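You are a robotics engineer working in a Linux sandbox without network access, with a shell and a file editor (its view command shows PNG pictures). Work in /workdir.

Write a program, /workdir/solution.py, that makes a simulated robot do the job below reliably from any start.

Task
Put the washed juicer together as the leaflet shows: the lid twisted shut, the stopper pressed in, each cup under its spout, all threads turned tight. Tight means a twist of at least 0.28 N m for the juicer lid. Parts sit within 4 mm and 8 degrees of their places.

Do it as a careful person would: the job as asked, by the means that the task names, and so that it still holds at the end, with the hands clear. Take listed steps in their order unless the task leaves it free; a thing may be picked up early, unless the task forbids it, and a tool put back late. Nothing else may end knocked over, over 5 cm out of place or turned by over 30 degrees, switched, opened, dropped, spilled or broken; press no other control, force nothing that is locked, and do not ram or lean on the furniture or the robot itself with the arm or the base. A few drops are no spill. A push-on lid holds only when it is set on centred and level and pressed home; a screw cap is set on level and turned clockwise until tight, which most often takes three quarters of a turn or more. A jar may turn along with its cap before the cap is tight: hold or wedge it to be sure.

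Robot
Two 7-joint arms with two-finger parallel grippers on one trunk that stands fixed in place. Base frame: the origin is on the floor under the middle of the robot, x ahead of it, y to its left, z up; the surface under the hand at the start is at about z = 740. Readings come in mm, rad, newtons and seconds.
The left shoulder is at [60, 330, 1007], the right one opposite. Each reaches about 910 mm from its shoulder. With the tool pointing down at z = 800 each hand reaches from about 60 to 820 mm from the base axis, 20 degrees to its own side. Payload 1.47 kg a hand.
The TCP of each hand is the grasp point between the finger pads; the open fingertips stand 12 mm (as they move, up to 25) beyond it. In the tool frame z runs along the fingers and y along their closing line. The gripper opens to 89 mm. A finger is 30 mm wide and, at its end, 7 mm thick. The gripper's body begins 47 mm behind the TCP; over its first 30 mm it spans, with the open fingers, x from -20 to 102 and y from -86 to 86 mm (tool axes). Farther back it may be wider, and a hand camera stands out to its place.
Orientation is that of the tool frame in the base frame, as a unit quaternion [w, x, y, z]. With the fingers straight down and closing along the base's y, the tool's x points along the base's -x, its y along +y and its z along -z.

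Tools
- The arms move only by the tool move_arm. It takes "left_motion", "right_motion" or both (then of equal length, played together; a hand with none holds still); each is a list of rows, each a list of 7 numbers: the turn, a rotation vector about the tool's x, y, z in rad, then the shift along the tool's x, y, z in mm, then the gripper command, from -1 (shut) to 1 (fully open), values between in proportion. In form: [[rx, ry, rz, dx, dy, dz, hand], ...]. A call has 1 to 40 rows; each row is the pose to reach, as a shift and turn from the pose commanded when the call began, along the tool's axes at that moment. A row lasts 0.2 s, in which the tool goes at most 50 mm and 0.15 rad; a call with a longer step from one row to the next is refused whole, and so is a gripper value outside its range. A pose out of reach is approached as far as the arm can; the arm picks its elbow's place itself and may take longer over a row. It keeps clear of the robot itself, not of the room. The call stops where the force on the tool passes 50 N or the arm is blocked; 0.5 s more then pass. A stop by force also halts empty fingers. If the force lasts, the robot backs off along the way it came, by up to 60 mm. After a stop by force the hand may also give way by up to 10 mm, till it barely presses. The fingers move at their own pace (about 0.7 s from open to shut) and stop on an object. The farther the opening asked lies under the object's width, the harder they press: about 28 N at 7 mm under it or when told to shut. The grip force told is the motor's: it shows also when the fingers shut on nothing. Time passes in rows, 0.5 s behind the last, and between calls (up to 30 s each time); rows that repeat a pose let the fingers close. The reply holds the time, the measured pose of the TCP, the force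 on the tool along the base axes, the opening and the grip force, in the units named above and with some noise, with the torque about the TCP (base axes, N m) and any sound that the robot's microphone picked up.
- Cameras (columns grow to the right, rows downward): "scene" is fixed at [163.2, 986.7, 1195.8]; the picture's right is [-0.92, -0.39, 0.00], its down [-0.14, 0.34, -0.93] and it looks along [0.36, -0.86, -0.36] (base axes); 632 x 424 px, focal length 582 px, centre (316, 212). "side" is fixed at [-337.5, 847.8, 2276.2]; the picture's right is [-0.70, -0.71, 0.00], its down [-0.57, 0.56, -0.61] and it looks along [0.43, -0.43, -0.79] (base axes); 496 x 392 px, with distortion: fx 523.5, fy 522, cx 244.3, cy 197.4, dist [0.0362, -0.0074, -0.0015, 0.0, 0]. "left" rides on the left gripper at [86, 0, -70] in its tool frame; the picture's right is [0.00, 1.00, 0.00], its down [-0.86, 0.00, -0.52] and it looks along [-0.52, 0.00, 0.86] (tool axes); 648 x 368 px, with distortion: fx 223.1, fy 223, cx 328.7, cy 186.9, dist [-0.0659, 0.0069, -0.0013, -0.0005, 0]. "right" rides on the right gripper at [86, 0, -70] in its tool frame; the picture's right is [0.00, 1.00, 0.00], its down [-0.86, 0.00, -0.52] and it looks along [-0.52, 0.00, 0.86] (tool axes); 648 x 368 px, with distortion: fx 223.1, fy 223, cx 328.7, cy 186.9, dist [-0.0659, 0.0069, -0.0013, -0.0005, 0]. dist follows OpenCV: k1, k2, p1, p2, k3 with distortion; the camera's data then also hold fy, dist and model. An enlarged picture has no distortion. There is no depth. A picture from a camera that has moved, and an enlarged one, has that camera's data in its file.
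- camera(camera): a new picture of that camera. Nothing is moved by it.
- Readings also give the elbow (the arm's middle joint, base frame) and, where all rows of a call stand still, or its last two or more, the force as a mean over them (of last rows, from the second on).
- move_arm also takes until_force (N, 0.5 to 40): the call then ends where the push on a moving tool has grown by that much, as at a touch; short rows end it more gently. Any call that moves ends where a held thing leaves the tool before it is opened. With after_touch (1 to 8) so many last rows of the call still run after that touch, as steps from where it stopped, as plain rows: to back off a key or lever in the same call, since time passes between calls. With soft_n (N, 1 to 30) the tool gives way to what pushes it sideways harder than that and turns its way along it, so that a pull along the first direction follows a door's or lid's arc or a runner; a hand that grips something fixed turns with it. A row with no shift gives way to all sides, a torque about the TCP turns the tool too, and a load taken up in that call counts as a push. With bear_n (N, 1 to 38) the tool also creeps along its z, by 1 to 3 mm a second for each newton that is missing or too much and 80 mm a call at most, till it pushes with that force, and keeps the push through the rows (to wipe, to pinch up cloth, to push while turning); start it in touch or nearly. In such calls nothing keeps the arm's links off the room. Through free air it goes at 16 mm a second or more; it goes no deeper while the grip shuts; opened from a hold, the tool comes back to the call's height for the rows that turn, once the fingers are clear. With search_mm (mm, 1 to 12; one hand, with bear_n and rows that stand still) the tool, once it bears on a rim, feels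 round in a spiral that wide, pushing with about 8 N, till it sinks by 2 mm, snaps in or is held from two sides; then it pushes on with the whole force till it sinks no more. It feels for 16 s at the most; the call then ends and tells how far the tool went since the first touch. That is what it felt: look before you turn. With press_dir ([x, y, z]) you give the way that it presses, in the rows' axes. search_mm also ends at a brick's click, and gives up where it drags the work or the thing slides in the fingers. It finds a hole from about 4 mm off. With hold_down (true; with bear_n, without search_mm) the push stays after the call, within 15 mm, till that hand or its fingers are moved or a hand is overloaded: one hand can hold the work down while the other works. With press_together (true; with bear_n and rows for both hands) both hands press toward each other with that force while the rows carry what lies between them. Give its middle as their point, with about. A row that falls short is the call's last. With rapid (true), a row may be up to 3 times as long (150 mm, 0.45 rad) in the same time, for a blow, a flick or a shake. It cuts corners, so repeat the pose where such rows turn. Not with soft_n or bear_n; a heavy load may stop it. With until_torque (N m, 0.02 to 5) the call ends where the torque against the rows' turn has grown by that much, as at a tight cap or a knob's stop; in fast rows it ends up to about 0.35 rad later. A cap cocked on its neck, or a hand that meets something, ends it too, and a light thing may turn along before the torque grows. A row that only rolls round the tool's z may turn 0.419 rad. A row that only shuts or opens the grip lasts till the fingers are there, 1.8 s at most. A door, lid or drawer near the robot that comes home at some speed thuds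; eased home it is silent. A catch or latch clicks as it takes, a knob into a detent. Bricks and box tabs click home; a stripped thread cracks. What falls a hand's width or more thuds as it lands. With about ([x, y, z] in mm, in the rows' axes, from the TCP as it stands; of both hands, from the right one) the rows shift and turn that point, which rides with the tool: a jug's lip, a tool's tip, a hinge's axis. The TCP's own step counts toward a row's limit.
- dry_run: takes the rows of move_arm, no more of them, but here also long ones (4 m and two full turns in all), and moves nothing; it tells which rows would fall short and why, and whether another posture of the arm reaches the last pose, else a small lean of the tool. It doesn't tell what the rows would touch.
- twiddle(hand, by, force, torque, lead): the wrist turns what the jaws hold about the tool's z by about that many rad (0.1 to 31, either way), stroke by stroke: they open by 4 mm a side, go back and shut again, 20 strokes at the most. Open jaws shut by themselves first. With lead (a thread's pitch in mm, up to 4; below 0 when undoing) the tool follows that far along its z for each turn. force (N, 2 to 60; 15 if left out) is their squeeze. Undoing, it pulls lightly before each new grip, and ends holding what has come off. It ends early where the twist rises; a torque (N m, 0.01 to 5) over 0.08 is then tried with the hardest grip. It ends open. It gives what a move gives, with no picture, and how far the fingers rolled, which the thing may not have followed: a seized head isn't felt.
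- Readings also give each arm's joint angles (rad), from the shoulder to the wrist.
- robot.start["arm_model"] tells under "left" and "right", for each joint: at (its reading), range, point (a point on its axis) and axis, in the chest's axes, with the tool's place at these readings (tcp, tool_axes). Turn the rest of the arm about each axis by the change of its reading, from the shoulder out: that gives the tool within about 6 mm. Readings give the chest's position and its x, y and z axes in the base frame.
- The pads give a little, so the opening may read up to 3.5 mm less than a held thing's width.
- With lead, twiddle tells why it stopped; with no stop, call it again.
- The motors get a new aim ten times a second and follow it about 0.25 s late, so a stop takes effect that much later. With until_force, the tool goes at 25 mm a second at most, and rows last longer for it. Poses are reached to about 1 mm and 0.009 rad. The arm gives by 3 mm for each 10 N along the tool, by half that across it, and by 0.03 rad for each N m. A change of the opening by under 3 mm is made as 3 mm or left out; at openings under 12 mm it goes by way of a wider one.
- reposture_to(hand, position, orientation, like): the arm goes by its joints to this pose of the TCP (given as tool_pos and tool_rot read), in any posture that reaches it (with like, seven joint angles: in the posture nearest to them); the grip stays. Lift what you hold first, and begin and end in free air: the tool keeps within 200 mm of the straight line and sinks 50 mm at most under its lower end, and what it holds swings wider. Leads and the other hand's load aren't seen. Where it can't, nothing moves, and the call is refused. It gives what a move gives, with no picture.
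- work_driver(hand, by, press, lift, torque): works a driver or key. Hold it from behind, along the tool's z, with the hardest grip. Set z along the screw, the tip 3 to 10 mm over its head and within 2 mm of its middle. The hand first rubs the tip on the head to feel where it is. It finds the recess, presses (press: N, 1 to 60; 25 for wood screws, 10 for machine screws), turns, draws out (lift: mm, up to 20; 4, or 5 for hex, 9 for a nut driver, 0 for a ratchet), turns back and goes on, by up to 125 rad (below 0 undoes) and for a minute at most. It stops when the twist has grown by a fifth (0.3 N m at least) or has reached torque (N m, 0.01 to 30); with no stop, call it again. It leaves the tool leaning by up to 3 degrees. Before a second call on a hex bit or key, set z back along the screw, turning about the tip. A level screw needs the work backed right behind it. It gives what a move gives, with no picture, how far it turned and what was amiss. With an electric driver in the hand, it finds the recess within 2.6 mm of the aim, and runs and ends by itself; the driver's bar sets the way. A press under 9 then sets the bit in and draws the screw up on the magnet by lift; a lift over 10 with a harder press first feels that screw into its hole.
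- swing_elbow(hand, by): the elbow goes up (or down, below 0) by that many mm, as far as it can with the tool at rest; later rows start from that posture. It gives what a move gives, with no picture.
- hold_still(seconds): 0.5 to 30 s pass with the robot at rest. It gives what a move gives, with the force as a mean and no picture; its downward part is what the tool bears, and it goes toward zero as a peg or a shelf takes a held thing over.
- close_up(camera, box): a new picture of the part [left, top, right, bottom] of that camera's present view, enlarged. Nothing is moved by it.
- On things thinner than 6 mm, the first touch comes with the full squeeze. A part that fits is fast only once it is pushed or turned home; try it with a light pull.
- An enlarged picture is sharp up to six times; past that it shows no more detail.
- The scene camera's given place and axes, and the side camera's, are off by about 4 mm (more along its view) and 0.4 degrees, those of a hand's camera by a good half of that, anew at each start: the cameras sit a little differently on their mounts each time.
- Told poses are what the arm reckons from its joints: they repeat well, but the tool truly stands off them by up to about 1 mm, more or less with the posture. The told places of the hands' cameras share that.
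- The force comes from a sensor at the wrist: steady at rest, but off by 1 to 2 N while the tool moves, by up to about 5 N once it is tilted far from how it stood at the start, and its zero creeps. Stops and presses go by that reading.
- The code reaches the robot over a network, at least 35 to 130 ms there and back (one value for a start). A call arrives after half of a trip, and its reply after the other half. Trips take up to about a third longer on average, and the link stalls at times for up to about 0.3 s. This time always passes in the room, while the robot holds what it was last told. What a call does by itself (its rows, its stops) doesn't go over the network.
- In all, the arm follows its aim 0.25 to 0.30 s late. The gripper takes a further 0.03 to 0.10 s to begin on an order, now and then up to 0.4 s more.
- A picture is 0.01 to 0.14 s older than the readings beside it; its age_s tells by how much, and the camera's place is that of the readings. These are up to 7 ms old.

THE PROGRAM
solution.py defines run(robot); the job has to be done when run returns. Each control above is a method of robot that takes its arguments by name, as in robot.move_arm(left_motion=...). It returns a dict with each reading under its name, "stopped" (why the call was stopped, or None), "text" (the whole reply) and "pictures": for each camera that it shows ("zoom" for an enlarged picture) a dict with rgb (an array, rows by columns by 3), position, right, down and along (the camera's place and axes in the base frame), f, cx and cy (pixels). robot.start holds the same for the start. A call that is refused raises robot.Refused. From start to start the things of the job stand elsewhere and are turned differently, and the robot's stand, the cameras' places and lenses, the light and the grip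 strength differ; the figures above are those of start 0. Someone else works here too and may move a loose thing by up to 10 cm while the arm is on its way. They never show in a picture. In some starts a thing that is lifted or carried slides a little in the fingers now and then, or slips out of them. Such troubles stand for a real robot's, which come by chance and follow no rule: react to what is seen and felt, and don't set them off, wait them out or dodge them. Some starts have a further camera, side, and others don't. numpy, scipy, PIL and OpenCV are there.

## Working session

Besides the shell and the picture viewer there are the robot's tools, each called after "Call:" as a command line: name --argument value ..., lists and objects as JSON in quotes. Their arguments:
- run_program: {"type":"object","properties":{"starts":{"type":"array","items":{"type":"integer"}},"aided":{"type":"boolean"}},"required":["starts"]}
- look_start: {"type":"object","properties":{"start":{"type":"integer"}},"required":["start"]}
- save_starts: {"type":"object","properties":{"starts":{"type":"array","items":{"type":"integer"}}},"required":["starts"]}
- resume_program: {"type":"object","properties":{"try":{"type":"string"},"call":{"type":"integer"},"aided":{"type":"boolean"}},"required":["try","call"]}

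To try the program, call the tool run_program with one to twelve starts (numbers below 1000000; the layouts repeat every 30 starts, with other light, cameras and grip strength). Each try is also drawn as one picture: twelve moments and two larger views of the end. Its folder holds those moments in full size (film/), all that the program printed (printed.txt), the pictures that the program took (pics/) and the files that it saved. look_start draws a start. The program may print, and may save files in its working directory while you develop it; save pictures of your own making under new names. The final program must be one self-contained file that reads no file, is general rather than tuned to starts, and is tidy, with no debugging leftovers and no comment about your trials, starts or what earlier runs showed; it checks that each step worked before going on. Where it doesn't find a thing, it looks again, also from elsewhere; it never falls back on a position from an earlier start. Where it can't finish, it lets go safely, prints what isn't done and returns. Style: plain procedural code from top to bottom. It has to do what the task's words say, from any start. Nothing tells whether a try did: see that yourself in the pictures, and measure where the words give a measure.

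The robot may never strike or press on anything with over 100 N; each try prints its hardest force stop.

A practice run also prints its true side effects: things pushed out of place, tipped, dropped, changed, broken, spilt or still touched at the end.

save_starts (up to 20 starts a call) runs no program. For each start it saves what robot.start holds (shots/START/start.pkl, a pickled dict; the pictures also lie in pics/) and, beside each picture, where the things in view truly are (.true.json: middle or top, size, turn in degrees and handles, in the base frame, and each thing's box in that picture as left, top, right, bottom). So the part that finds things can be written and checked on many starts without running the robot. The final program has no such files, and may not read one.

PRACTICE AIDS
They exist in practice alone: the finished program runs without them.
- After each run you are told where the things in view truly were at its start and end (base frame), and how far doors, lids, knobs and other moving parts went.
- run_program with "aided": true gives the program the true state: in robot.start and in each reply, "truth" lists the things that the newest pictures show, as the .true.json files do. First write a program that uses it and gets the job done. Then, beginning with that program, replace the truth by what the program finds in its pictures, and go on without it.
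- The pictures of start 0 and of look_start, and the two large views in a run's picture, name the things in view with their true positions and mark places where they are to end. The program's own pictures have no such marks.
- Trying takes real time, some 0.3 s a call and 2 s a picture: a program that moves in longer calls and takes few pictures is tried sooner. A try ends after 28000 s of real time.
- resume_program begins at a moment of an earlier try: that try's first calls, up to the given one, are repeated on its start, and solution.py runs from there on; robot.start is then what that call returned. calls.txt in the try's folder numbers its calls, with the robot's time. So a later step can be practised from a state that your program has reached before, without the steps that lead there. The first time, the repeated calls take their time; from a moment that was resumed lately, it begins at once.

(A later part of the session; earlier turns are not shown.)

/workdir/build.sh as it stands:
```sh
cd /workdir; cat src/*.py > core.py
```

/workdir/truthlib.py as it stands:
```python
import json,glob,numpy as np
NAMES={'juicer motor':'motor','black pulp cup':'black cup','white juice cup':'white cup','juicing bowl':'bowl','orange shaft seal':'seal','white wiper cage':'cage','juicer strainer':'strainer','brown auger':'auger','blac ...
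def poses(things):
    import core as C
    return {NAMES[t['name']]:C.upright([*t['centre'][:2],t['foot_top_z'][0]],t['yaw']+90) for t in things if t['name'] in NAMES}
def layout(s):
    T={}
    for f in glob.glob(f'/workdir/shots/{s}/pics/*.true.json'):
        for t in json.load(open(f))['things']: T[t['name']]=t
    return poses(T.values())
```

```bash
cd /workdir; cat src/f_find.py src/g_job.py; cat dev.py ed.py
```

```text
# ---------------------------------------------------------------- finding things

def around(model, pose, margin):
    """Points that enclose a model with a margin."""
    hull = np.vstack([carried(pose @ place, hull_of(name)) for name, place in model.items()])
    return np.vstack([hull + shift for shift in (*np.eye(3) * margin, *np.eye(3) * -margin)])


def survey(aside):
    """Pictures of the whole worktop, two from each hand."""
    views = []
    for hand in HANDS:
        y = SIDE[hand] * (270 + aside)
        for x in (350, 510):
            travel(hand, frame((x, y, 1130), pointing(0, 30)))
            views.append(look(hand, [(*corner, world["table"] + 20) for corner in oblong(190, 340, x + 80, y)]))
        world["worktop"].setdefault(hand, worktop_colour(views[-2:]))
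        rest(hand)
    return views


def girth(name):
    return max(outer for x, y, _, outer, *_ in PARTS[name]["body"] if abs(x) + abs(y) == 0)


def find_missing():
    """Look all over the worktop for the things whose place is not known."""
    for aside in (0, -90, 60):
        missing = [name for name in PARTS if name not in world["poses"]]
        if not missing:
            return
        views = survey(aside)
        found = [(mark, name, pose) for name in missing for pose, mark in hunt(views, name)]
        for mark, name, pose in sorted(found, key=lambda each: -each[0]):
            taken = any(np.linalg.norm((pose - place)[:2, 3]) < 0.75 * (girth(name) + girth(other))
                        for other, place in scene().items())
            if mark > GOOD_MARK + 0.05 and name not in world["poses"] and not taken:
                world["poses"][name] = at_height(pose, world["table"] + (0 if name == "motor" else TRAY_FLOOR))


def lose(name):
    del world["poses"][name]
    raise Setback(f"the {name} is not where it was")


def calibrate(hand):
    """Work out how the camera sits on the hand, and the worktop's height, from views all round the motor."""
    views, model = [], alone("motor")
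    target = world["poses"]["motor"][:3, 3] + UP * 110
    for turn, tilt, distance in ((-75, 10, 200), (-35, 30, 260), (0, 5, 190), (35, 30, 260), (75, 10, 200)):
        travel(hand, view_pose(hand, target, pointing(azimuth(hand, target) + turn, tilt), distance))
        views.append(look(hand, around(model, world["poses"]["motor"], 8)))
    rest(hand)
    others = scene(without=model)
    pose, mark = fit_standing(views[2:3], "motor", world["poses"]["motor"], 5)
    shown = [features(view, model, pose, others)[0] for view in views]
    change, mount = refine(views, shown, pose, (3, 3, 4, 0, 0, 2), np.zeros(6), (6, 5, 4, 3, 2, 1.2, 0.8, 0.8),
                           (3, 3, 4, 0.4, 0.4, 0.4))
    pose = nudged(pose, change)
    marks = [likeness(dict(view, camera=nudged(view["camera"], mount)), edges, [], pose[None], 0.8)[0][0]
             for view, edges in zip(views, shown)]
    if min(mark, *marks) < GOOD_MARK:
        lose("motor")
    world["mount"][hand] = nudged(world["mount"][hand], mount)
    world["heights"][hand] = pose[2, 3]
    world["table"] = np.mean([TABLE, *world["heights"].values()])
    world["poses"]["motor"] = pose
    for name, place in world["poses"].items():
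        world["poses"][name] = at_height(place, world["table"] + (0 if name == "motor" else TRAY_FLOOR))


def sight(hand, name):
    """Look at a loose part from above, and at its neighbours, to see that they still stand where they did."""
    pose = world["poses"][name]
    target = carried(pose, UP * height_of(name) * 0.8)
    travel(hand, view_pose(hand, target, pointing(azimuth(hand, target), 30), 150 + radius_of(name)))
    view = look(hand, around(alone(name), pose, 22))
    world["poses"][name], mark = fit_standing([view], name, pose, 7)
    if mark < GOOD_MARK:
        lose(name)
    return view


def seat_ball(name):
    """The part of the stack that a part goes into: a ball in the motor's frame."""
    x, y, _ = PARTS[name]["seat"]
    return x, y, PARTS[name]["entry"] - 12, girth(name) + 38


def in_hand(hand):
    """The part that a hand holds, as a model in the base frame."""
    name = world["holding"][hand]
    return {name: tool(hand) @ world["load"]} if name else {}


def find_stack(hand, name):
    """See where the motor stands now, above all around this part's seat; returns the close view."""
    model, others = stack(), {**scene(without=stack()), **in_hand(hand)}
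    view = look(hand, around(model, world["poses"]["motor"], 30))
    for spread, tries in (((3, 3, 0, 0, 0, 1), 1000), ((35, 35, 0, 0, 0, 8), 15000)):
        pose, mark = fit([view], model, world["poses"]["motor"], spread, others, tries)
        if mark > GOOD_MARK:
            break
    else:
        raise Setback("the juicer was not recognised")
    world["poses"]["motor"] = pose
    x, y, z, radius = seat_ball(name)
    seat = pose @ frame((x, y, z))
    view = look(hand, np.vstack([around(alone(name), seat_of(name), 12), carried(seat, spots(radius - 15, 0))]))
    model = {each: frame((-x, -y, -z)) @ place for each, place in model.items()}
    seat, mark = fit([view], model, seat, (1, 1, 0, 0, 0, 0.3), others, 500, (0, 0, 0, radius))
    if mark > GOOD_MARK:
        world["poses"]["motor"] = seat @ frame((-x, -y, -z))
    return view


def check_load(hand):
    """See how the part lies in the fingers."""
    name = world["holding"][hand]
    model, others = {name: world["load"]}, scene(without=[name])
    view = look(hand, around(model, tool(hand), 10))
    turn = 1.5 if "wall" in PARTS[name]["grip"] or "funnel" in PARTS[name]["grip"] else 0.3
    pose, mark = fit([view], model, tool(hand), (1.5, 0.7, 1.0, turn, 1.5, turn), others)
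    slid, slid_mark = fit([view], model, tool(hand), (5, 1, 6, turn, 7, turn), others, 8000)
    if slid_mark > mark + 0.08:
        pose, mark = slid, slid_mark
    if mark < GOOD_MARK - 0.1:
        raise Setback("it was not recognised in the fingers")
    world["load"] = inverse(tool(hand)) @ pose @ world["load"]


def peek_pose(hand, name, above):
    """A pose near the one above the seat from which the camera sees the seat past the held part."""
    things, ball = columns(without=[name]), seat_ball(name)
    points = np.vstack([gripper_points(opening(hand)), carried(world["load"], hull_of(name))])
    options = []
    for away, angle, rise in itertools.product(np.array((0.6, 1.2, 1.9)) * girth(name) + 12, range(0, 360, 45), (5, 35)):
        pose = shifted(above, (*arc(away, angle)[0], rise))
        if strain(hand, pose) < np.inf and room(carried(pose, points), things * (1, 1, 0, 1, 1)) > 12:
            view = dict(camera=pose @ world["mount"][hand], focal=225, centre=np.array([300, 180]),
                        image=np.empty((360, 600, 0)), grippers=[(pose, opening(hand))])
            edges, _ = features(view, stack(), world["poses"]["motor"], {name: pose @ world["load"]}, ball)
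            options.append((np.log(len(edges) + 1) - (away + rise) / 500 - strain(hand, pose) / 20, pose))
    return max(options, key=lambda option: option[0], default=(0, above))[1]


# ---------------------------------------------------------------- the job

def way_out(name, pose, grasp):
    """The shift that takes the open fingers clear of a part that they stand around."""
    if "funnel" in PARTS[name]["grip"]:
        return (pose @ grasp)[:3, 2] * -34
    low = carried(pose @ grasp, gripper_points(opening=PARTS[name]["grip"]["width"]))[:, 2].min()
    return UP * (pose[2, 3] + height_of(name) + 14 - low)


def take(name):
    """Pick a loose part up; returns the plan of the grip."""
    plan = plan_grip(name)
    if plan is None:
        raise Setback("there is no room to grip it")
    hand = plan["hand"]
    rest(OTHER[hand])
    first = sight(hand, name)
    plan = plan_grip(name, [hand]) or plan
    grasp, width = plan["grasp"], plan["width"]
    set_grip(hand, width + PARTS[name]["grip"]["gap"])
    pose = world["poses"][name]
    travel(hand, shifted(pose @ grasp, way_out(name, pose, grasp)))
    second = look(hand, around(alone(name), pose, 12))
    spread = (2, 2, 1.5, 0, 0, 2 * ("symmetry" in PARTS[name]))
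    pose, mark = fit([first, second], alone(name), pose, spread, scene(without=[name]), 1000)
    if mark < GOOD_MARK - 0.05:
        lose(name)
    world["poses"][name] = pose
    out = way_out(name, pose, grasp)
    move(hand, shifted(pose @ grasp, out), exact=True)
    if feel_way(hand, -out, 4, 6):
        move(hand, shifted(pose @ grasp, out))
        raise Setback("the fingers met something on their way down")
    held = set_grip(hand, max(0, width - 8))
    if not max(width - 7, 1.5) < held < width + 4.5:
        let_go(hand, name, out)
        raise Setback("the fingers did not close on it")
    world["holding"][hand], world["load"] = name, inverse(tool(hand)) @ pose
    move(hand, shifted(tool(hand), UP * (passing_height(name, pose[:3, 3]) - pose[2, 3])), step=20)
    return plan


def let_go(hand, name, out):
    world["holding"][hand] = None
    set_grip(hand, opening(hand) + PARTS[name]["grip"]["gap"] - 2)
    feel_way(hand, out, 5, 10)


def hold_bowl(name, working):
    """Press the bowl down with the free hand's fingertips, across from the spout that this part goes into."""
    hand, point = OTHER[working], rim_point(name)
    away = unit(point - seat_of(name)[:3, 3] * (1, 1, 0) - UP * point[2])
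    points, options = gripper_points(0), []
    for heading, tilt in itertools.product(range(-90, 91, 10), range(0, 46, 5)):
        axes = pointing(heading, tilt)
        pose = frame(point - axes @ (-15 * min(1, tilt / 5), 0, fingertip(0)), axes)
        intrusion = max(0, ((point - carried(pose, points)) @ away).max() - 50)
        options.append((strain(hand, pose) + tilt / 15 + intrusion / 8, pose))
    pose = min(options, key=lambda option: option[0])[1]
    set_grip(hand, 0)
    travel(hand, shifted(pose, UP * 30))
    move(hand, shifted(pose, UP * 7), exact=True)
    world["holder"] = point
    touched = feel_way(hand, UP * -12, 1, 3)
    if not touched or abs(tool(hand)[2, 3] - pose[2, 3]) > 4:
        raise Setback("the free hand did not find the bowl's rim")
    bear(hand, [tool(hand)] * 5, 16, hold_down=True)


def release_bowl(hand):
    if world["holder"] is not None:
        world["holder"] = None
        move(hand, shifted(tool(hand), UP * 45), step=8)
        rest(hand)


def foot(hand):
    return (tool(hand) @ world["load"])[2, 3]


def turned(hand, angles):
    """The tool's poses when it turns the held part about its own upright axis."""
    axis = frame((tool(hand) @ world["load"])[:3, 3])
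    return [axis @ upright(yaw=angle) @ inverse(axis) @ tool(hand) for angle in angles]


def over_seat(name, turn, z=None):
    """The tool's pose that holds the part upright over its seat, with its foot at z or clear of the stack."""
    seat = seat_of(name) @ upright(yaw=turn)
    return at_height(seat, z or passing_height(name, seat[:3, 3])) @ inverse(world["load"])


def insert(hand, name, turn):
    """Set the held part on its seat, by sight and then by feel; tells whether it went all the way down."""
    part = PARTS[name]
    travel(hand, peek_pose(hand, name, over_seat(name, turn)))
    check_load(hand)
    find_stack(hand, name)
    travel(hand, over_seat(name, turn))
    entry, home = world["table"] + part["entry"], seat_of(name)[2, 3] + part.get("thread", 0)
    if foot(hand) > entry + 20 and feel_way(hand, UP * (entry + 12 - foot(hand)), 5, 6):
        return False
    check_load(hand)
    move(hand, over_seat(name, turn, entry + 5), step=5, exact=True)
    free = load_on(hand)[0]
    feel_way(hand, UP * (home - 5 - foot(hand)), 1.5, 3)
    heard = ""
    if foot(hand) > home + 2.5 and part["push"] > 3:
        heard = bear(hand, [tool(hand)] * 2, part["push"], search_mm=4)["text"]
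    for sweep in (1, -1, -1) if "twist" in part else ():
        if foot(hand) > home + 2.5:
            bear(hand, turned(hand, np.linspace(0, sweep * part["twist"], 22)), 4, until_torque=0.1)
    if part["push"] > 10 and "snap" not in heard:
        bear(hand, [tool(hand)] * 8, part["push"])
    unload(hand, free)
    return foot(hand) < home + 3


def screw_down(hand, name):
    """Turn the lid clockwise, stroke by stroke, until it is tight."""
    width, total = opening(hand), 0.0
    free, slack = load_on(hand)
    while total < 720:
        angles = -np.arange(1, 41) * 2.5
        poses = list(itertools.takewhile(lambda pose: strain(hand, pose) < 12, turned(hand, angles)))
        before = yaw_of(tool(hand))
        stopped = len(poses) > 3 and bear(hand, poses, PARTS[name]["push"], until_torque=TIGHT)["stopped"]
        total += wrap(before - yaw_of(tool(hand)))
        twist = (load_on(hand)[1] - slack)[2]
        if stopped:
            for _ in range(6):
                if twist < TIGHT:
                    play(hand, turned(hand, [-0.7]))
                    twist = (load_on(hand)[1] - slack)[2]
            play(hand, turned(hand, [1.0]))
            unload(hand, free)
            if twist >= TIGHT:
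                return foot(hand) < seat_of(name)[2, 3] + 2.5
        unload(hand, free)
        world["holding"][hand] = None
        set_grip(hand, width + 12)
        play(hand, list(itertools.takewhile(lambda pose: strain(hand, pose) < 10, turned(hand, np.arange(1, 15) * 7.5))))
        set_grip(hand, width - 8)
        world["holding"][hand] = name
    return False


def check_seat(hand, name, turn):
    """Look whether a part sits on its seat; if it does not, it counts as loose again."""
    world["poses"][name] = seat = seat_of(name) @ upright(yaw=turn)
    target = carried(seat, UP * height_of(name) * 0.9)
    travel(hand, view_pose(hand, target, pointing(azimuth(hand, target), 5), 130 + radius_of(name)))
    view = find_stack(hand, name)
    seat = seat_of(name) @ upright(yaw=turn)
    spread = (1.2, 1.2, 3, 1.5, 1.5, 2 * ("symmetry" in PARTS[name]))
    world["poses"][name], mark = fit([view], alone(name), seat, spread, scene(without=[name]))
    pose = world["poses"][name]
    if mark < GOOD_MARK:
        lose(name)
    middle = UP * height_of(name) / 2
    if np.linalg.norm(carried(pose, middle) - carried(seat, middle)) > 3.5 or lean_of(pose) > 5:
        raise Setback("it does not sit right")
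    settled = upright((*carried(pose, middle)[:2], seat[2, 3]), yaw_of(pose))
    world["fitted"][name] = inverse(world["poses"]["motor"]) @ settled


def fit_part(name):
    plan = take(name)
    hand = plan["hand"]
    if PARTS[name].get("held_down"):
        outward = unit((seat_of(name) - pose_of("bowl"))[:3, 3] * (1, 1, 0))
        travel(hand, shifted(over_seat(name, plan["turn"]), outward * 50 + UP * 15))
        hold_bowl(name, hand)
    for _ in range(3):
        if insert(hand, name, plan["turn"]) and ("thread" not in PARTS[name] or screw_down(hand, name)):
            break
        move(hand, shifted(tool(hand), UP * (passing_height(name, seat_of(name)[:3, 3]) - foot(hand))), step=5)
    else:
        raise Setback("it would not go in")
    pose = tool(hand) @ world["load"]
    world["poses"][name] = pose
    let_go(hand, name, way_out(name, pose, inverse(world["load"])))
    release_bowl(OTHER[hand])
    check_seat(hand, name, yaw_of(pose) - yaw_of(seat_of(name)))


def run(robot):
    world.clear()
    world.update(robot=robot, reading=robot.start, lens=robot.start["pictures"], table=TABLE, heights={}, worktop={},
                 mount=dict.fromkeys(HANDS, frame(CAMERA_PLACE, CAMERA_AXES)), poses={}, fitted={}, load=None, holder=None,
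                 asked=dict.fromkeys(HANDS, FULL_OPENING), holding=dict.fromkeys(HANDS))
    for hand in HANDS:
        rest(hand)
    find_missing()
    for hand in HANDS:
        calibrate(hand)
    for name in ORDER:
        for attempt in range(4):
            try:
                find_missing()
                fit_part(name)
                break
            except Setback as setback:
                print(f"{name}: {setback}")
                if any(world["holding"].values()):
                    return
        else:
            return
    for hand in HANDS:
        rest(hand)
"""Development hooks: log views, fits and touches against the truth."""
import pickle, numpy as np, time, os, sys, traceback
np.set_printoptions(precision=1,suppress=True,linewidth=200)
import truthlib
from scipy.spatial.transform import Rotation as Rot
def six(T): return np.r_[T[:3,3],Rot.from_matrix(T[:3,:3]).as_rotvec(degrees=True)]
def hook(C):
    W=C.world; S=dict(log=[],n=0,truth={},out=open('dev.txt','w'),fits=[],snap={})
    def say(*a): print(f"[{S['n']}]",*a,file=S['out'],flush=True)
    S['say']=say
    def caller(d=2): return sys._getframe(d).f_code.co_name
    def chain(): 
        f=sys._getframe(2); o=[]
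        while f and len(o)<3:
            if f.f_code.co_name not in('play','call','<genexpr>','wrapped','fit','look','<lambda>'): o.append(f.f_code.co_name)
            f=f.f_back
        return '<'.join(o)
    call0=C.call
    def call(control,**k):
        r=call0(control,**k); S['n']+=1
        if 'truth' in r:
            S['truth'].update(truthlib.poses(r['truth'])); S['raw']=r['truth']
        if control=='close_up': S['pic']=r['pictures']['zoom']
        if control=='move_arm':
            h='left' if 'left_motion' in k else 'right'
            txt=[l for l in r['text'].split('\n') if any(w in l for w in('stopped','heard','reach','went','sank','left the','leant','felt','slid','drag','short','block'))]
            if len(k)>1 or txt:
                n=W['holding'][h]; ft=(C.tool(h)@W['load'])[2,3] if n else C.tool(h)[2,3]
                say(chain(),h,{a:b for a,b in k.items() if 'motion' not in a and a!='press_dir'},'foot' if n else 'tcp','%.1f'%ft,'F',np.array(r[h+'_force']),'Tz %.2f'%r[h+'_ft_torque'][2],'op %.1f'%r[h+'_opening'],' / '.join(t.replace('the force on the tool changed by as much as was asked','touch').replace("; the commanded pose now lies on the row's line, as far along as the hand has come",'')[:260] for t in txt))
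        if control=='hold_still':
            for h in C.HANDS:
                if W['holding'][h]: say(chain(),h,'foot %.1f'%(C.tool(h)@W['load'])[2,3],'F',np.array(r[h+'_mean force']),'Tz %.2f'%r[h+'_ft_torque'][2])
        return r
    C.call=call
    look0=C.look
    def look(hand,pts):
        v=look0(hand,pts); p=S['pic']; v['id']=len(S['log'])
        S['log'].append(dict(tag=caller(),dist=C.carried(C.inverse(v['camera']),pts)[:,2].mean(),n=S['n'],hand=hand,pic={k:p[k] for k in('rgb','position','right','down','along','f','cx','cy')},tool={h:C.tool(h) for h in C.HANDS},opening={h:C.opening(h) for h in C.HANDS},mount=W['mount'][hand],truth=dict(S['truth']),raw=S.get('raw'),holding=dict(W['holding'])))
        return v
    C.look=look
    fit0=C.fit
    def fit(views,model,pose,spread,others,*a):
        F,m=fit0(views,model,pose,spread,others,*a); who=caller()
        if who=='fit_standing': who=caller(3)
        if who!='hunt':
            n=list(model)[0]; T=S['log'][views[-1]['id']]['truth'].get(n); P=F@model[n]; mid=C.carried(P,C.UP*C.height_of(n)/2)
            e='' if T is None else 'err %s yaw %.1f lean %.1f'%(np.r_[mid[:2],P[2,3]]-T[:3,3],C.wrap(C.yaw_of(P)-C.yaw_of(T)),C.lean_of(P))
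            say(f'#{len(S["fits"])}',who,n,'mark %.2f'%m,'chg',six(C.inverse(pose)@F),e)
            S['fits'].append(dict(who=who,ids=[v['id'] for v in views],model=dict(model),pose=pose,spread=spread,others=dict(others),a=a,F=F,mark=m))
        return F,m
    C.fit=fit
    fp=C.fit_part
    def fit_part(name):
        say('=====',name,'t=%.0f'%W['reading']['time'])
        S['snap'][S['n']]={k:(dict(v) if isinstance(v,dict) else v) for k,v in W.items() if k not in('robot','reading')}
        return fp(name)
    C.fit_part=fit_part
    pg=C.plan_grip
    def plan_grip(*a,**k):
        p=pg(*a,**k)
        if p: G=W['poses'][a[0]]@p['grasp']; say('plan',p['hand'],'heading %.0f tilt %.0f turn %.0f cost %.1f'%(C.yaw_of(G),C.lean_of(G),p['turn'],p['cost']))
        return p
    C.plan_grip=plan_grip
    def save():
        pickle.dump(dict(log=S['log'],fits=S['fits'],snap=S['snap'],worktop=W['worktop'],table=W['table']),open('log.pkl','wb'))
    return S,save
def run(C,robot):
    S,save=hook(C)
    try: C.run(robot)
    except Exception: traceback.print_exc(file=sys.stdout)
    finally: S['say']('end',list(C.world['fitted']),'table',C.world['table']); save()
def sub(f,*pairs):
    p='/workdir/src/'+[x for x in __import__('os').listdir('/workdir/src') if x.startswith(f)][0]; s=open(p).read()
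    for a,b in zip(pairs[::2],pairs[1::2]):
        assert s.count(a)>=1,('missing',a)
        s=s.replace(a,b)
    open(p,'w').write(s)
def fn(f,name,new):
    """replace a top-level function"""
    import re
    p='/workdir/src/'+[x for x in __import__('os').listdir('/workdir/src') if x.startswith(f)][0]; s=open(p).read()
    a=s.index('def '+name+'('); m=re.search(r'\n\n\n(?=\S)|\n*\Z',s[a:]); s=s[:a]+new.strip('\n')+s[a+m.start():]
    if not new.strip(): s=s.replace('\n\n\n\n\n\n','\n\n\n')
    open(p,'w').write(s)
```

```bash
cd /workdir; sh build.sh; cut -c1-230 runs/017_start0/dev.txt | sed -n '1,400p' | grep -n "" | sed -n '1,25p;' ; echo ...; grep -n "=====" runs/017_start0/dev.txt; awk '/===== lid/,/===== hopper/' runs/017_start0/dev.txt | cut -c1-220
```

```text
1:[25] #0 calibrate motor mark 0.75 chg [ 0.1  0.4 -2.7  0.   0.  -0.4] err [-0.6  3.5 -2.7] yaw -0.0 lean 0.0
2:[25] #1 calibrate motor mark 0.57 chg [-0.1 -0.3 -2.7  0.   0.  -0.3] err [-0.7  3.5 -2.7] yaw -180.0 lean 0.0
3:[37] #2 calibrate motor mark 0.72 chg [ 2.1  1.7  4.2  0.   0.  -0.2] err [2.7 1.7 3.8] yaw -0.6 lean 0.0
4:[37] #3 calibrate motor mark 0.56 chg [-2.2 -1.6  4.2  0.   0.  -0.1] err [2.8 1.6 3.8] yaw 179.5 lean 0.0
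5:[37] ===== black cup t=79
6:[37] plan left heading -105 tilt 20 turn 45 cost 13.3
7:[40] #4 sight black cup mark 0.82 chg [ 1.3 -2.6 -0.6  0.   0.   0. ] err [-0.1  0.6 -0.9] yaw 0.0 lean 0.0
8:[40] plan left heading 105 tilt 15 turn 195 cost 12.9
9:[43] #5 take black cup mark 0.69 chg [0.4 0.1 0.1 0.  0.  0. ] err [ 0.3  0.7 -0.8] yaw 0.0 lean 0.0
10:[47] feel_way<take<fit_part left {'until_force': 6} tcp 829.4 F [ 0.7  0.  -0.3] Tz 0.02 op 72.0 
11:[52] #6 check_load black cup mark 0.68 chg [ 0.5  0.5  0.1  0.1 -0.3  0. ] err [ 0.  -0.2 -0.1] yaw 0.2 lean 0.6
12:[52] #7 check_load black cup mark 0.68 chg [ 0.5  0.5  0.   0.2 -0.3  0. ] err [ 0.  -0.2 -0. ] yaw 0.2 lean 0.6
13:[53] #8 find_stack motor mark 0.84 chg [ 0.2 -0.1  0.   0.   0.  -0.5] err [-0.2 -0.5 -0.3] yaw -0.5 lean 0.0
14:[54] #9 find_stack motor mark 0.84 chg [-0.3  0.   0.   0.   0.   0. ] err [-0.4 -0.4 -0.3] yaw -0.4 lean 0.0
15:[56] feel_way<insert<fit_part left {'until_force': 6} foot 765.6 F [-0.1  0.  -0.3] Tz -0.01 op 58.1 
16:[57] #10 check_load black cup mark 0.62 chg [-0.   0.1  0.   0.  -0.   0. ] err [ 0.2  0.5 -0.4] yaw -0.4 lean 0.1
17:[57] #11 check_load black cup mark 0.60 chg [-0.8  0.2  3.3 -0.1  3.6 -0. ] err [ 0.9 -1.7 -3.5] yaw -0.4 lean 3.6
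18:[59] load_on<insert<fit_part left foot 759.1 F [ 0.1 -0.2 -0.3] Tz -0.01
19:[60] feel_way<insert<fit_part left {'until_force': 3} foot 749.4 F [ 0.2 -0.3  0.7] Tz -0.02 op 58.1 stopped in row 9 (left hand): touch; the commanded pose now lies on the row's line, as far along as the tool got
20:[61] load_on<unload<insert left foot 749.4 F [ 0.3 -0.3  0.6] Tz -0.02
21:[63] feel_way<let_go<fit_part left {'until_force': 10} tcp 887.7 F [ 0.1 -0.4  0.1] Tz -0.02 op 70.1 
22:[66] #12 find_stack motor mark 0.72 chg [0.1 0.5 0.  0.  0.  0. ] err [-0.2  0.  -0.3] yaw -0.4 lean 0.0
23:[67] #13 find_stack motor mark 0.76 chg [-0.7 -0.4  0.   0.   0.   0. ] err [-0.9 -0.3 -0.3] yaw -0.4 lean 0.0
24:[67] #14 check_seat black cup mark 0.77 chg [-0.6  0.4 -0.4 -0.1 -0.3  0. ] err [ 0.7  0.7 -0.7] yaw 0.5 lean 0.3
25:[67] ===== white cup t=126
...
5:[37] ===== black cup t=79
25:[67] ===== white cup t=126
45:[99] ===== bowl t=172
65:[133] ===== seal t=222
91:[176] ===== stopper t=291
117:[229] ===== gate t=358
143:[284] ===== cage t=449
164:[318] ===== strainer t=499
184:[351] ===== auger t=548
204:[384] ===== lid t=597
238:[442] ===== hopper t=694
257:[476] ===== pusher t=742
[384] ===== lid t=597
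[384] plan left heading 30 tilt 0 turn 315 cost 1.3
[387] #105 sight lid mark 0.55 chg [ 2.  -1.1  0.2  0.   0.   0. ] err [ 0.6  0.5 -0.1] yaw 0.0 lean 0.0
[387] plan left heading 30 tilt 0 turn 315 cost 1.2
[390] #106 take lid mark 0.55 chg [0.2 0.1 0.1 0.  0.  0. ] err [0.8 0.6 0. ] yaw 0.0 lean 0.0
[394] feel_way<take<fit_part left {'until_force': 6} tcp 825.4 F [0.1 0.2 0.4] Tz 0.00 op 58.1 
[399] #107 check_load lid mark 0.49 chg [-0.2  0.6  0.  -0.1 -0.2 -0. ] err [ 0.9 -0.1 -0.1] yaw -0.1 lean 0.1
[399] #108 check_load lid mark 0.49 chg [-0.9  0.6  0.5 -0.1  1.8  0. ] err [ 1.2 -0.2 -0.5] yaw -0.2 lean 2.2
[400] #109 find_stack motor mark 0.54 chg [ 0.2 -1.   0.   0.   0.   0.1] err [ 1.2 -1.5 -0.3] yaw -0.9 lean 0.0
[401] #110 find_stack motor mark 0.52 chg [ 0.  -0.1  0.   0.   0.   0.2] err [ 1.2 -1.6 -0.3] yaw -0.7 lean 0.0
[404] feel_way<insert<fit_part left {'until_force': 6} foot 942.4 F [ 0.   0.  -0.9] Tz 0.00 op 43.2 
[405] #111 check_load lid mark 0.59 chg [ 0.   0.1  0.   0.   0.  -0. ] err [0.8 0.2 0.4] yaw 0.4 lean 0.1
[405] #112 check_load lid mark 0.58 chg [-0.6  0.1  0.1  0.   2.1 -0. ] err [1.2 0.  0.4] yaw 0.4 lean 2.1
[409] load_on<insert<fit_part left foot 935.9 F [ 0.2  0.3 -1.1] Tz 0.00
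[410] feel_way<insert<fit_part left {'until_force': 3} foot 926.2 F [-0.9  2.6 -1.4] Tz -0.01 op 43.2 stopped in row 9 (left hand): touch; the commanded pose now lies on the row's line, as far along as the tool got
[411] load_on<unload<insert left foot 926.2 F [-0.9  2.6 -1.6] Tz -0.01
[413] load_on<unload<insert left foot 926.1 F [-0.7  1.8 -0.3] Tz -0.01
[414] load_on<screw_down<fit_part left foot 926.1 F [-0.7  1.8 -0.2] Tz -0.02
[415] bear<screw_down<fit_part left {'bear_n': 5, 'until_torque': 0.36} foot 923.4 F [0.3 3.9 2.2] Tz 0.06 op 43.2 
[416] load_on<screw_down<fit_part left foot 923.4 F [0.  4.  2.2] Tz 0.06
[417] load_on<unload<screw_down left foot 923.4 F [0.  3.9 2.2] Tz 0.05
[419] load_on<unload<screw_down left foot 923.2 F [-0.2  2.5  2.5] Tz 0.04
[421] load_on<unload<screw_down left foot 923.3 F [-0.7  3.1  1.8] Tz 0.03
[423] load_on<unload<screw_down left foot 923.3 F [ 0.2  1.  -2.2] Tz 0.03
[425] load_on<unload<screw_down left foot 923.3 F [-0.1  0.8 -2.7] Tz 0.01
[430] bear<screw_down<fit_part left {'bear_n': 5, 'until_torque': 0.36} foot 920.4 F [-0.3  0.6  0.7] Tz -0.06 op 44.9 stopped in row 29 (left hand): the torque grew by the amount asked; the commanded pose is now the mea
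[431] load_on<screw_down<fit_part left foot 920.4 F [-0.3  0.3  0.5] Tz -0.08
[433] load_on<screw_down<fit_part left foot 920.4 F [0.2 0.1 0.3] Tz 0.10
[435] load_on<screw_down<fit_part left foot 920.4 F [-0.5 -0.3  0.3] Tz 0.38
[437] load_on<unload<screw_down left foot 920.4 F [0.1 0.3 0.4] Tz -0.04
[439] feel_way<let_go<fit_part left {'until_force': 10} tcp 1065.6 F [0.4 0.  0.3] Tz -0.01 op 56.4 
[441] #113 find_stack motor mark 0.48 chg [-0.3  1.1  0.   0.   0.  -0.6] err [ 1.  -0.4 -0.3] yaw -1.3 lean 0.0
[442] #114 find_stack motor mark 0.37 chg [-0.3 -0.   0.   0.   0.  -0. ] err [ 0.8 -0.4 -0.3] yaw -1.3 lean 0.0
[442] #115 check_seat lid mark 0.66 chg [-0.1  0.7  0.8  0.   0.   0. ] err [0.4 0.3 0.5] yaw 103.6 lean 0.0
[442] ===== hopper t=694
```

```bash
cd /workdir; awk '/===== gate/,0' runs/017_start9/dev.txt | cut -c1-250; echo; echo 28; awk '/===== gate/,0' runs/017_start28/dev.txt | cut -c1-330
```

```text
[244] ===== gate t=377
[244] plan left heading -91 tilt 25 turn 0 cost 12.4
[248] #60 sight gate mark 0.77 chg [-1.6 -2.1 -0.2  0.   0.   0.8] err [-0.9 -0.8 -0.1] yaw -0.1 lean 0.0
[248] plan left heading -90 tilt 25 turn 0 cost 12.4
[251] #61 take gate mark 0.72 chg [-0.1  0.  -0.1  0.   0.   0.1] err [-1.  -0.8 -0.2] yaw 0.0 lean 0.0
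[253] feel_way<take<fit_part left {'until_force': 6} tcp 794.3 F [-0.5  0.3 -0.2] Tz 0.05 op 38.1 
[265] feel_way<hold_bowl<fit_part right {'until_force': 3} tcp 955.3 F [ 0.2 -0.3  0.8] Tz 0.00 op 0.0 stopped in row 11 (right hand): touch; the commanded pose now lies on the row's line, as far along as the tool got
[266] bear<hold_bowl<fit_part right {'bear_n': 16, 'hold_down': True} tcp 955.1 F [-5.3 -4.9 15.9] Tz 0.02 op 0.0 
[268] #62 check_load gate mark 0.36 chg [ 0.6 -0.   0.4 -0.   0.1  0. ] err [ 0.2 -1.   1.4] yaw 1.0 lean 0.2
[268] #63 check_load gate mark 0.72 chg [ 2.3  0.  -3.5 -0.   7.2  0. ] err [ 0.  -4.9  6.2] yaw 1.0 lean 7.3
[269] #64 find_stack motor mark 0.52 chg [ 1.1 -1.   0.   0.   0.   0.3] err [1.  0.2 0.1] yaw -0.0 lean 0.0
[270] #65 find_stack motor mark 0.58 chg [ 1.1 -1.6  0.   0.   0.   0. ] err [ 2.1 -1.4  0.1] yaw -0.0 lean 0.0
[273] #66 check_load gate mark 0.70 chg [ 0.1  0.  -0.1 -0.   0.3  0. ] err [ 0.1 -6.6  5.8] yaw 0.7 lean 0.5
[273] #67 check_load gate mark 0.66 chg [ 0.2  0.  -0.5 -0.   0.8  0. ] err [ 0.1 -6.9  6.2] yaw 0.7 lean 1.1
[277] load_on<insert<fit_part left foot 908.5 F [-2.6 -0.4 10.4] Tz 0.03
[278] feel_way<insert<fit_part left {'until_force': 3} foot 908.6 F [0.  0.  0.3] Tz 0.01 op 25.2 stopped in row 3 (left hand): touch; the commanded pose now lies on the row's line, as far along as the tool got
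[279] bear<insert<fit_part left {'bear_n': 8, 'search_mm': 4} foot 894.8 F [0.3 0.4 0.2] Tz 0.03 op 25.2 the left tool went since the first touch: [-1.1, 1.6, -13.7] / stopped in row 2 (left hand): it sank and bears again, or is held from two sides; 
[280] load_on<unload<insert left foot 894.8 F [-0.1  0.3 -0.1] Tz 0.03
[282] load_on<unload<insert left foot 894.6 F [-3.1  1.2  5.6] Tz 0.03
[284] load_on<unload<insert left foot 894.4 F [-2.6  1.2  6.9] Tz 0.02
[286] load_on<unload<insert left foot 894.4 F [-0.7  0.7  7.6] Tz 0.01
[288] load_on<unload<insert left foot 894.4 F [-2.6  1.2  9.7] Tz 0.02
[292] #68 check_load gate mark 0.67 chg [-0.1  0.  -0.  -0.  -0.1  0. ] err [-0.8 -6.7  6.6] yaw 0.8 lean 0.4
[292] #69 check_load gate mark 0.63 chg [-0.1 -0.   0.  -0.  -0.2  0. ] err [-0.8 -6.6  6.5] yaw 0.8 lean 0.5
[293] #70 find_stack motor mark 0.48 chg [-2.   0.8  0.   0.   0.  -0.7] err [ 0.2 -1.6  0.1] yaw -0.7 lean 0.0
[294] #71 find_stack motor mark 0.53 chg [ 0.7 -1.2  0.   0.   0.   0. ] err [ 0.9 -2.8  0.1] yaw -0.7 lean 0.0
[297] #72 check_load gate mark 0.71 chg [ 0.1  0.  -0.  -0.   0.1  0. ] err [-0.6 -6.2  6.4] yaw 0.3 lean 0.5
[297] #73 check_load gate mark 0.66 chg [ 0.1  0.  -0.1 -0.   0.3  0. ] err [-0.6 -6.3  6.6] yaw 0.3 lean 0.6
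[301] load_on<insert<fit_part left foot 908.5 F [-2.4 -1.3 10.5] Tz 0.03
[302] feel_way<insert<fit_part left {'until_force': 3} foot 908.9 F [-0.7  0.1  0.2] Tz 0.03 op 25.2 stopped in row 3 (left hand): touch; the commanded pose now lies on the row's line, as far along as the tool got
[303] bear<insert<fit_part left {'bear_n': 8, 'search_mm': 4} foot 894.9 F [0.  0.1 0.1] Tz 0.01 op 25.2 the left tool went since the first touch: [4.3, 4.1, -13.8] / stopped in row 2 (left hand): it sank and bears again, or is held from two sides; t
[304] load_on<unload<insert left foot 894.9 F [-0.4  0.2  0.1] Tz 0.02
[306] load_on<unload<insert left foot 894.6 F [-2.8  0.7  5.5] Tz 0.03
[308] load_on<unload<insert left foot 894.5 F [-1.1 -0.1  6.2] Tz 0.02
[310] load_on<unload<insert left foot 894.8 F [-1.2  0.1  7.4] Tz 0.02
[312] load_on<unload<insert left foot 894.7 F [-1.   0.6  8.9] Tz 0.02
[317] #74 check_load gate mark 0.68 chg [-0.1 -0.   0.  -0.  -0.1  0. ] err [-0.5 -6.2  6.2] yaw 0.3 lean 0.2
[317] #75 check_load gate mark 0.68 chg [-0.1 -0.   0.1 -0.  -0.2  0. ] err [-0.5 -6.1  6.1] yaw 0.3 lean 0.2
[318] #76 find_stack motor mark 0.49 chg [-0.1  1.3  0.   0.   0.   0.7] err [ 0.8 -1.5  0.1] yaw -0.0 lean 0.0
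[319] #77 find_stack motor mark 0.54 chg [ 1.1 -1.2  0.   0.   0.   0. ] err [ 1.9 -2.7  0.1] yaw 0.0 lean 0.0
[323] #78 check_load gate mark 0.68 chg [ 0.1  0.  -0.1 -0.   0.2  0. ] err [-0.1 -6.4  6.7] yaw 0.1 lean 0.4
[323] #79 check_load gate mark 0.64 chg [ 0.3  0.  -0.4 -0.   0.8  0. ] err [-0.1 -6.7  7.1] yaw 0.1 lean 1.0
[327] load_on<insert<fit_part left foot 908.6 F [-1.3 -0.5 10.2] Tz 0.02
[328] feel_way<insert<fit_part left {'until_force': 3} foot 908.8 F [ 0.  -0.3  0. ] Tz 0.02 op 25.2 stopped in row 3 (left hand): touch; the commanded pose now lies on the row's line, as far along as the tool got
[329] bear<insert<fit_part left {'bear_n': 8, 'search_mm': 4} foot 894.7 F [ 0.1  0.9 -0.1] Tz 0.01 op 25.2 the left tool went since the first touch: [1.4, 2.1, -14.0] / stopped in row 2 (left hand): it sank and bears again, or is held from two sides
[330] load_on<unload<insert left foot 894.7 F [-0.1  0.7 -0.4] Tz 0.02
[332] load_on<unload<insert left foot 894.7 F [-3.7  1.5  5.7] Tz 0.01
[334] load_on<unload<insert left foot 894.6 F [-2.7  1.4  6.7] Tz 0.01
[336] load_on<unload<insert left foot 894.6 F [-0.9  1.   7.4] Tz 0.01
[338] load_on<unload<insert left foot 894.6 F [-1.4  1.1  8.8] Tz 0.01
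[340] end ['black cup', 'white cup', 'bowl', 'seal', 'stopper'] table 740.1325419621508

28
[232] ===== gate t=341
[232] plan left heading 0 tilt 10 turn 0 cost 5.2
[235] #60 sight gate mark 0.73 chg [-1.3 -3.5  0.2  0.   0.  -0.6] err [-0.8 -0.4  0.9] yaw -0.1 lean 0.0
[235] plan left heading -0 tilt 10 turn 0 cost 5.5
[238] #61 take gate mark 0.62 chg [ 0.  -0.1  0.9  0.   0.  -0.1] err [-0.8 -0.5  1.8] yaw -0.3 lean 0.0
[242] feel_way<take<fit_part left {'until_force': 6} tcp 794.9 F [-0.1 -0.5  0. ] Tz 0.00 op 23.9 
[253] feel_way<hold_bowl<fit_part right {'until_force': 3} tcp 958.1 F [0.3 0.1 0.9] Tz 0.02 op 0.0 stopped in row 13 (right hand): touch; the commanded pose now lies on the row's line, as far along as the tool got
[254] bear<hold_bowl<fit_part right {'bear_n': 16, 'hold_down': True} tcp 957.9 F [-3.1 -3.4 15. ] Tz 0.05 op 0.0 
[256] #62 check_load gate mark 0.35 chg [-0.3 -0.  -0.1 -0.  -0.1  0. ] err [-1.  -0.6  1.6] yaw -0.2 lean 0.1
[256] #63 check_load gate mark 0.00 chg [ 0.  0.  0. -0.  0.  0.] err [-0.7 -0.6  1.6] yaw -0.2 lean 0.2
[257] #64 find_stack motor mark 0.43 chg [ 0.2 -0.3  0.   0.   0.  -0.2] err [-0.9 -1.2  0.6] yaw -0.2 lean 0.0
[258] #65 find_stack motor mark 0.48 chg [-0.9 -0.4  0.   0.   0.  -0.1] err [-1.9 -1.7  0.6] yaw -0.3 lean 0.0
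[261] #66 check_load gate mark 0.50 chg [ 0.1 -0.  -0.  -0.   0.   0. ] err [-0.8 -1.2  1.3] yaw -0.3 lean 0.3
[261] #67 check_load gate mark 0.49 chg [ 0.2 -0.  -0.2 -0.   0.   0. ] err [-0.7 -1.1  1.5] yaw -0.3 lean 0.3
[265] load_on<insert<fit_part left foot 906.8 F [-0.1 -0.5  0.1] Tz -0.01
[266] feel_way<insert<fit_part left {'until_force': 3} foot 890.6 F [ 1.  -0.1 -0.2] Tz -0.02 op 11.5 stopped in row 13 (left hand): touch; the commanded pose now lies on the row's line, as far along as the tool got
[267] load_on<unload<insert left foot 890.8 F [ 0.2 -0.2 -0. ] Tz -0.01
[269] feel_way<let_go<fit_part left {'until_force': 10} tcp 967.8 F [-0.1 -0.3 -0.3] Tz -0.01 op 21.6 
[270] ===== gate t=398
[270] plan left heading 6 tilt 1 turn 0 cost 0.2
[273] #68 sight gate mark 0.85 chg [ 1.6 -0.8  0.3  0.  -0.  -0.4] err [-0.1 -0.5  2.1] yaw 0.4 lean 0.5
[273] plan left heading 5 tilt 1 turn 0 cost 0.1
[276] #69 take gate mark 0.63 chg [ 0.   0.1 -0.2  0.   0.  -0.2] err [-0.1 -0.4  1.9] yaw 0.2 lean 0.5
[280] feel_way<take<fit_part left {'until_force': 6} tcp 937.1 F [-0.1 -0.5 -0.2] Tz -0.01 op 24.8 
[290] feel_way<hold_bowl<fit_part right {'until_force': 3} tcp 958.2 F [0.3 0.1 1. ] Tz 0.02 op 0.0 stopped in row 13 (right hand): touch; the commanded pose now lies on the row's line, as far along as the tool got
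[291] bear<hold_bowl<fit_part right {'bear_n': 16, 'hold_down': True} tcp 957.8 F [-2.7 -3.1 15.4] Tz 0.01 op 0.0 
[293] #70 check_load gate mark 0.41 chg [-0.5  0.  -0.2 -0.  -0.1  0. ] err [-0.2 -1.3  1.8] yaw -0.2 lean 0.1
[293] #71 check_load gate mark 0.00 chg [0. 0. 0. 0. 0. 0.] err [ 0.4 -1.3  1.6] yaw -0.2 lean 0.1
[294] #72 find_stack motor mark 0.43 chg [ 1.8  0.1  0.   0.   0.  -0.1] err [-0.1 -1.4  0.6] yaw -0.3 lean 0.0
[295] #73 find_stack motor mark 0.48 chg [-0.6 -0.1  0.   0.   0.  -0. ] err [-0.7 -1.6  0.6] yaw -0.4 lean 0.0
[298] #74 check_load gate mark 0.39 chg [ 0.1  0.  -0.  -0.  -0.   0. ] err [-0.5 -1.5  1.4] yaw -0.2 lean 0.2
[298] #75 check_load gate mark 0.38 chg [ 0.2  0.  -0.2 -0.  -0.1  0. ] err [-0.4 -1.5  1.5] yaw -0.2 lean 0.2
[302] load_on<insert<fit_part left foot 906.8 F [-0.2 -0.4  0. ] Tz 0.00
[303] feel_way<insert<fit_part left {'until_force': 3} foot 890.6 F [ 0.5 -0.4 -0.2] Tz 0.00 op 11.5 stopped in row 14 (left hand): touch; the commanded pose now lies on the row's line, as far along as the tool got
[304] load_on<unload<insert left foot 890.7 F [ 0.6 -0.4 -0.4] Tz 0.00
[306] feel_way<let_go<fit_part left {'until_force': 10} tcp 965.3 F [-0.1 -0.4  0.4] Tz -0.02 op 21.6 
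[307] ===== gate t=446
[307] plan left heading 6 tilt 0 turn 0 cost 0.1
[311] #76 sight gate mark 0.85 chg [ 1.1 -0.4  0.3  0.   0.  -0.4] err [ 0.  -1.4  2. ] yaw 0.3 lean 0.1
[311] plan left heading 5 tilt 0 turn 0 cost 2.1
[314] #77 take gate mark 0.61 chg [-0.   0.1 -0.1  0.   0.  -0.2] err [ 0.  -1.3  1.9] yaw 0.1 lean 0.1
[318] feel_way<take<fit_part left {'until_force': 6} tcp 937.8 F [ 0.2 -0.6 -0.1] Tz 0.00 op 24.8 
[328] feel_way<hold_bowl<fit_part right {'until_force': 3} tcp 958.4 F [0.1 0.1 1. ] Tz 0.00 op 0.0 stopped in row 13 (right hand): touch; the commanded pose now lies on the row's line, as far along as the tool got
[329] bear<hold_bowl<fit_part right {'bear_n': 16, 'hold_down': True} tcp 958.0 F [-3.2 -3.2 14.8] Tz 0.02 op 0.0 
[331] #78 check_load gate mark 0.41 chg [-0.3  0.  -0.1 -0.  -0.1  0. ] err [-0.7 -1.4  1.8] yaw -0.4 lean 0.2
[331] #79 check_load gate mark 0.41 chg [-0.4  0.  -0.1 -0.  -0.   0. ] err [-0.7 -1.4  1.7] yaw -0.4 lean 0.1
[332] #80 find_stack motor mark 0.42 chg [ 0.6  0.1  0.   0.   0.  -0.1] err [-0.1 -1.4  0.6] yaw -0.4 lean 0.0
[333] #81 find_stack motor mark 0.47 chg [-0.7 -0.5  0.   0.   0.  -0. ] err [-0.8 -2.   0.6] yaw -0.5 lean 0.0
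[336] #82 check_load gate mark 0.38 chg [ 0. -0. -0. -0. -0.  0.] err [-0.5 -1.1  1.6] yaw 0.2 lean 0.2
[336] #83 check_load gate mark 0.36 chg [ 0.2 -0.  -0.1  0.  -0.1 -0. ] err [-0.4 -1.1  1.7] yaw 0.2 lean 0.1
[340] load_on<insert<fit_part left foot 907.2 F [ 0.1 -0.7  0. ] Tz -0.01
[341] feel_way<insert<fit_part left {'until_force': 3} foot 890.8 F [ 0.5 -0.4  0. ] Tz 0.00 op 11.5 stopped in row 14 (left hand): touch; the commanded pose now lies on the row's line, as far along as the tool got
[342] load_on<unload<insert left foot 890.8 F [ 0.3 -0.3 -0. ] Tz 0.00
[344] feel_way<let_go<fit_part left {'until_force': 10} tcp 965.7 F [ 0.  -0.7  0.1] Tz -0.01 op 21.6 
[345] ===== gate t=496
[345] plan left heading 6 tilt 0 turn 0 cost 2.1
[349] #84 sight gate mark 0.85 chg [ 0.4 -0.2  0.3 -0.   0.  -0.4] err [ 0.2 -0.7  2.1] yaw 0.2 lean 0.2
[349] plan left heading 5 tilt 0 turn 0 cost 2.1
[352] #85 take gate mark 0.62 chg [ 0.  -0.  -0.4 -0.   0.  -0.1] err [ 0.2 -0.8  1.7] yaw 0.1 lean 0.2
[356] feel_way<take<fit_part left {'until_force': 6} tcp 937.5 F [ 0.5 -0.4 -0.1] Tz -0.01 op 24.8 
[365] feel_way<hold_bowl<fit_part right {'until_force': 3} tcp 957.7 F [-0.1 -0.3  0.9] Tz 0.02 op 0.0 stopped in row 13 (right hand): touch; the commanded pose now lies on the row's line, as far along as the tool got
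[366] bear<hold_bowl<fit_part right {'bear_n': 16, 'hold_down': True} tcp 956.8 F [-1.6 -3.1 14.4] Tz 0.03 op 0.0 
[368] #86 check_load gate mark 0.38 chg [-0.3 -0.  -0.1  0.  -0.1 -0. ] err [-0.7 -1.1  1.8] yaw 0.2 lean 0.0
[368] #87 check_load gate mark 0.00 chg [ 0.  0. -0. -0.  0. -0.] err [-0.4 -1.1  1.8] yaw 0.2 lean 0.1
[369] #88 find_stack motor mark 0.42 chg [0.8 0.1 0.  0.  0.  0.1] err [-0.  -1.9  0.6] yaw -0.3 lean 0.0
[370] #89 find_stack motor mark 0.49 chg [-0.9 -0.1  0.   0.   0.  -0.1] err [-1.  -2.1  0.6] yaw -0.4 lean 0.0
[373] #90 check_load gate mark 0.42 chg [ 0. -0.  0. -0.  0.  0.] err [-0.9 -0.9  2. ] yaw -0.2 lean 0.1
[373] #91 check_load gate mark 0.41 chg [ 0.  0.  0. -0.  0.  0.] err [-0.9 -0.9  2. ] yaw -0.2 lean 0.1
[377] load_on<insert<fit_part left foot 906.8 F [ 0.1 -0.7 -0. ] Tz -0.01
[378] feel_way<insert<fit_part left {'until_force': 3} foot 902.9 F [ 1.1 -0.3 -0.1] Tz -0.01 op 11.5 stopped in row 6 (left hand): touch; the commanded pose now lies on the row's line, as far along as the tool got
[379] bear<insert<fit_part left {'bear_n': 8, 'search_mm': 4} foot 890.5 F [-3.3  2.6  6. ] Tz -0.01 op 11.5 the left tool went since the first touch: [1.5, 0.3, -0.1]
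[380] load_on<unload<insert left foot 890.5 F [-3.1  2.4  6.1] Tz -0.05
[382] load_on<unload<insert left foot 890.6 F [-1.4  2.2  3.1] Tz -0.05
[384] load_on<unload<insert left foot 890.6 F [0.7 1.7 1.4] Tz -0.04
[386] load_on<unload<insert left foot 890.5 F [0.7 1.8 0.1] Tz -0.03
[388] load_on<unload<insert left foot 890.5 F [-0.1  1.9  0. ] Tz -0.04
[391] feel_way<let_go<fit_part left {'until_force': 10} tcp 965.8 F [ 0.1 -0.9 -0.1] Tz -0.01 op 21.6 
[392] end ['black cup', 'white cup', 'bowl', 'seal', 'stopper'] table 740.6362871997593
```

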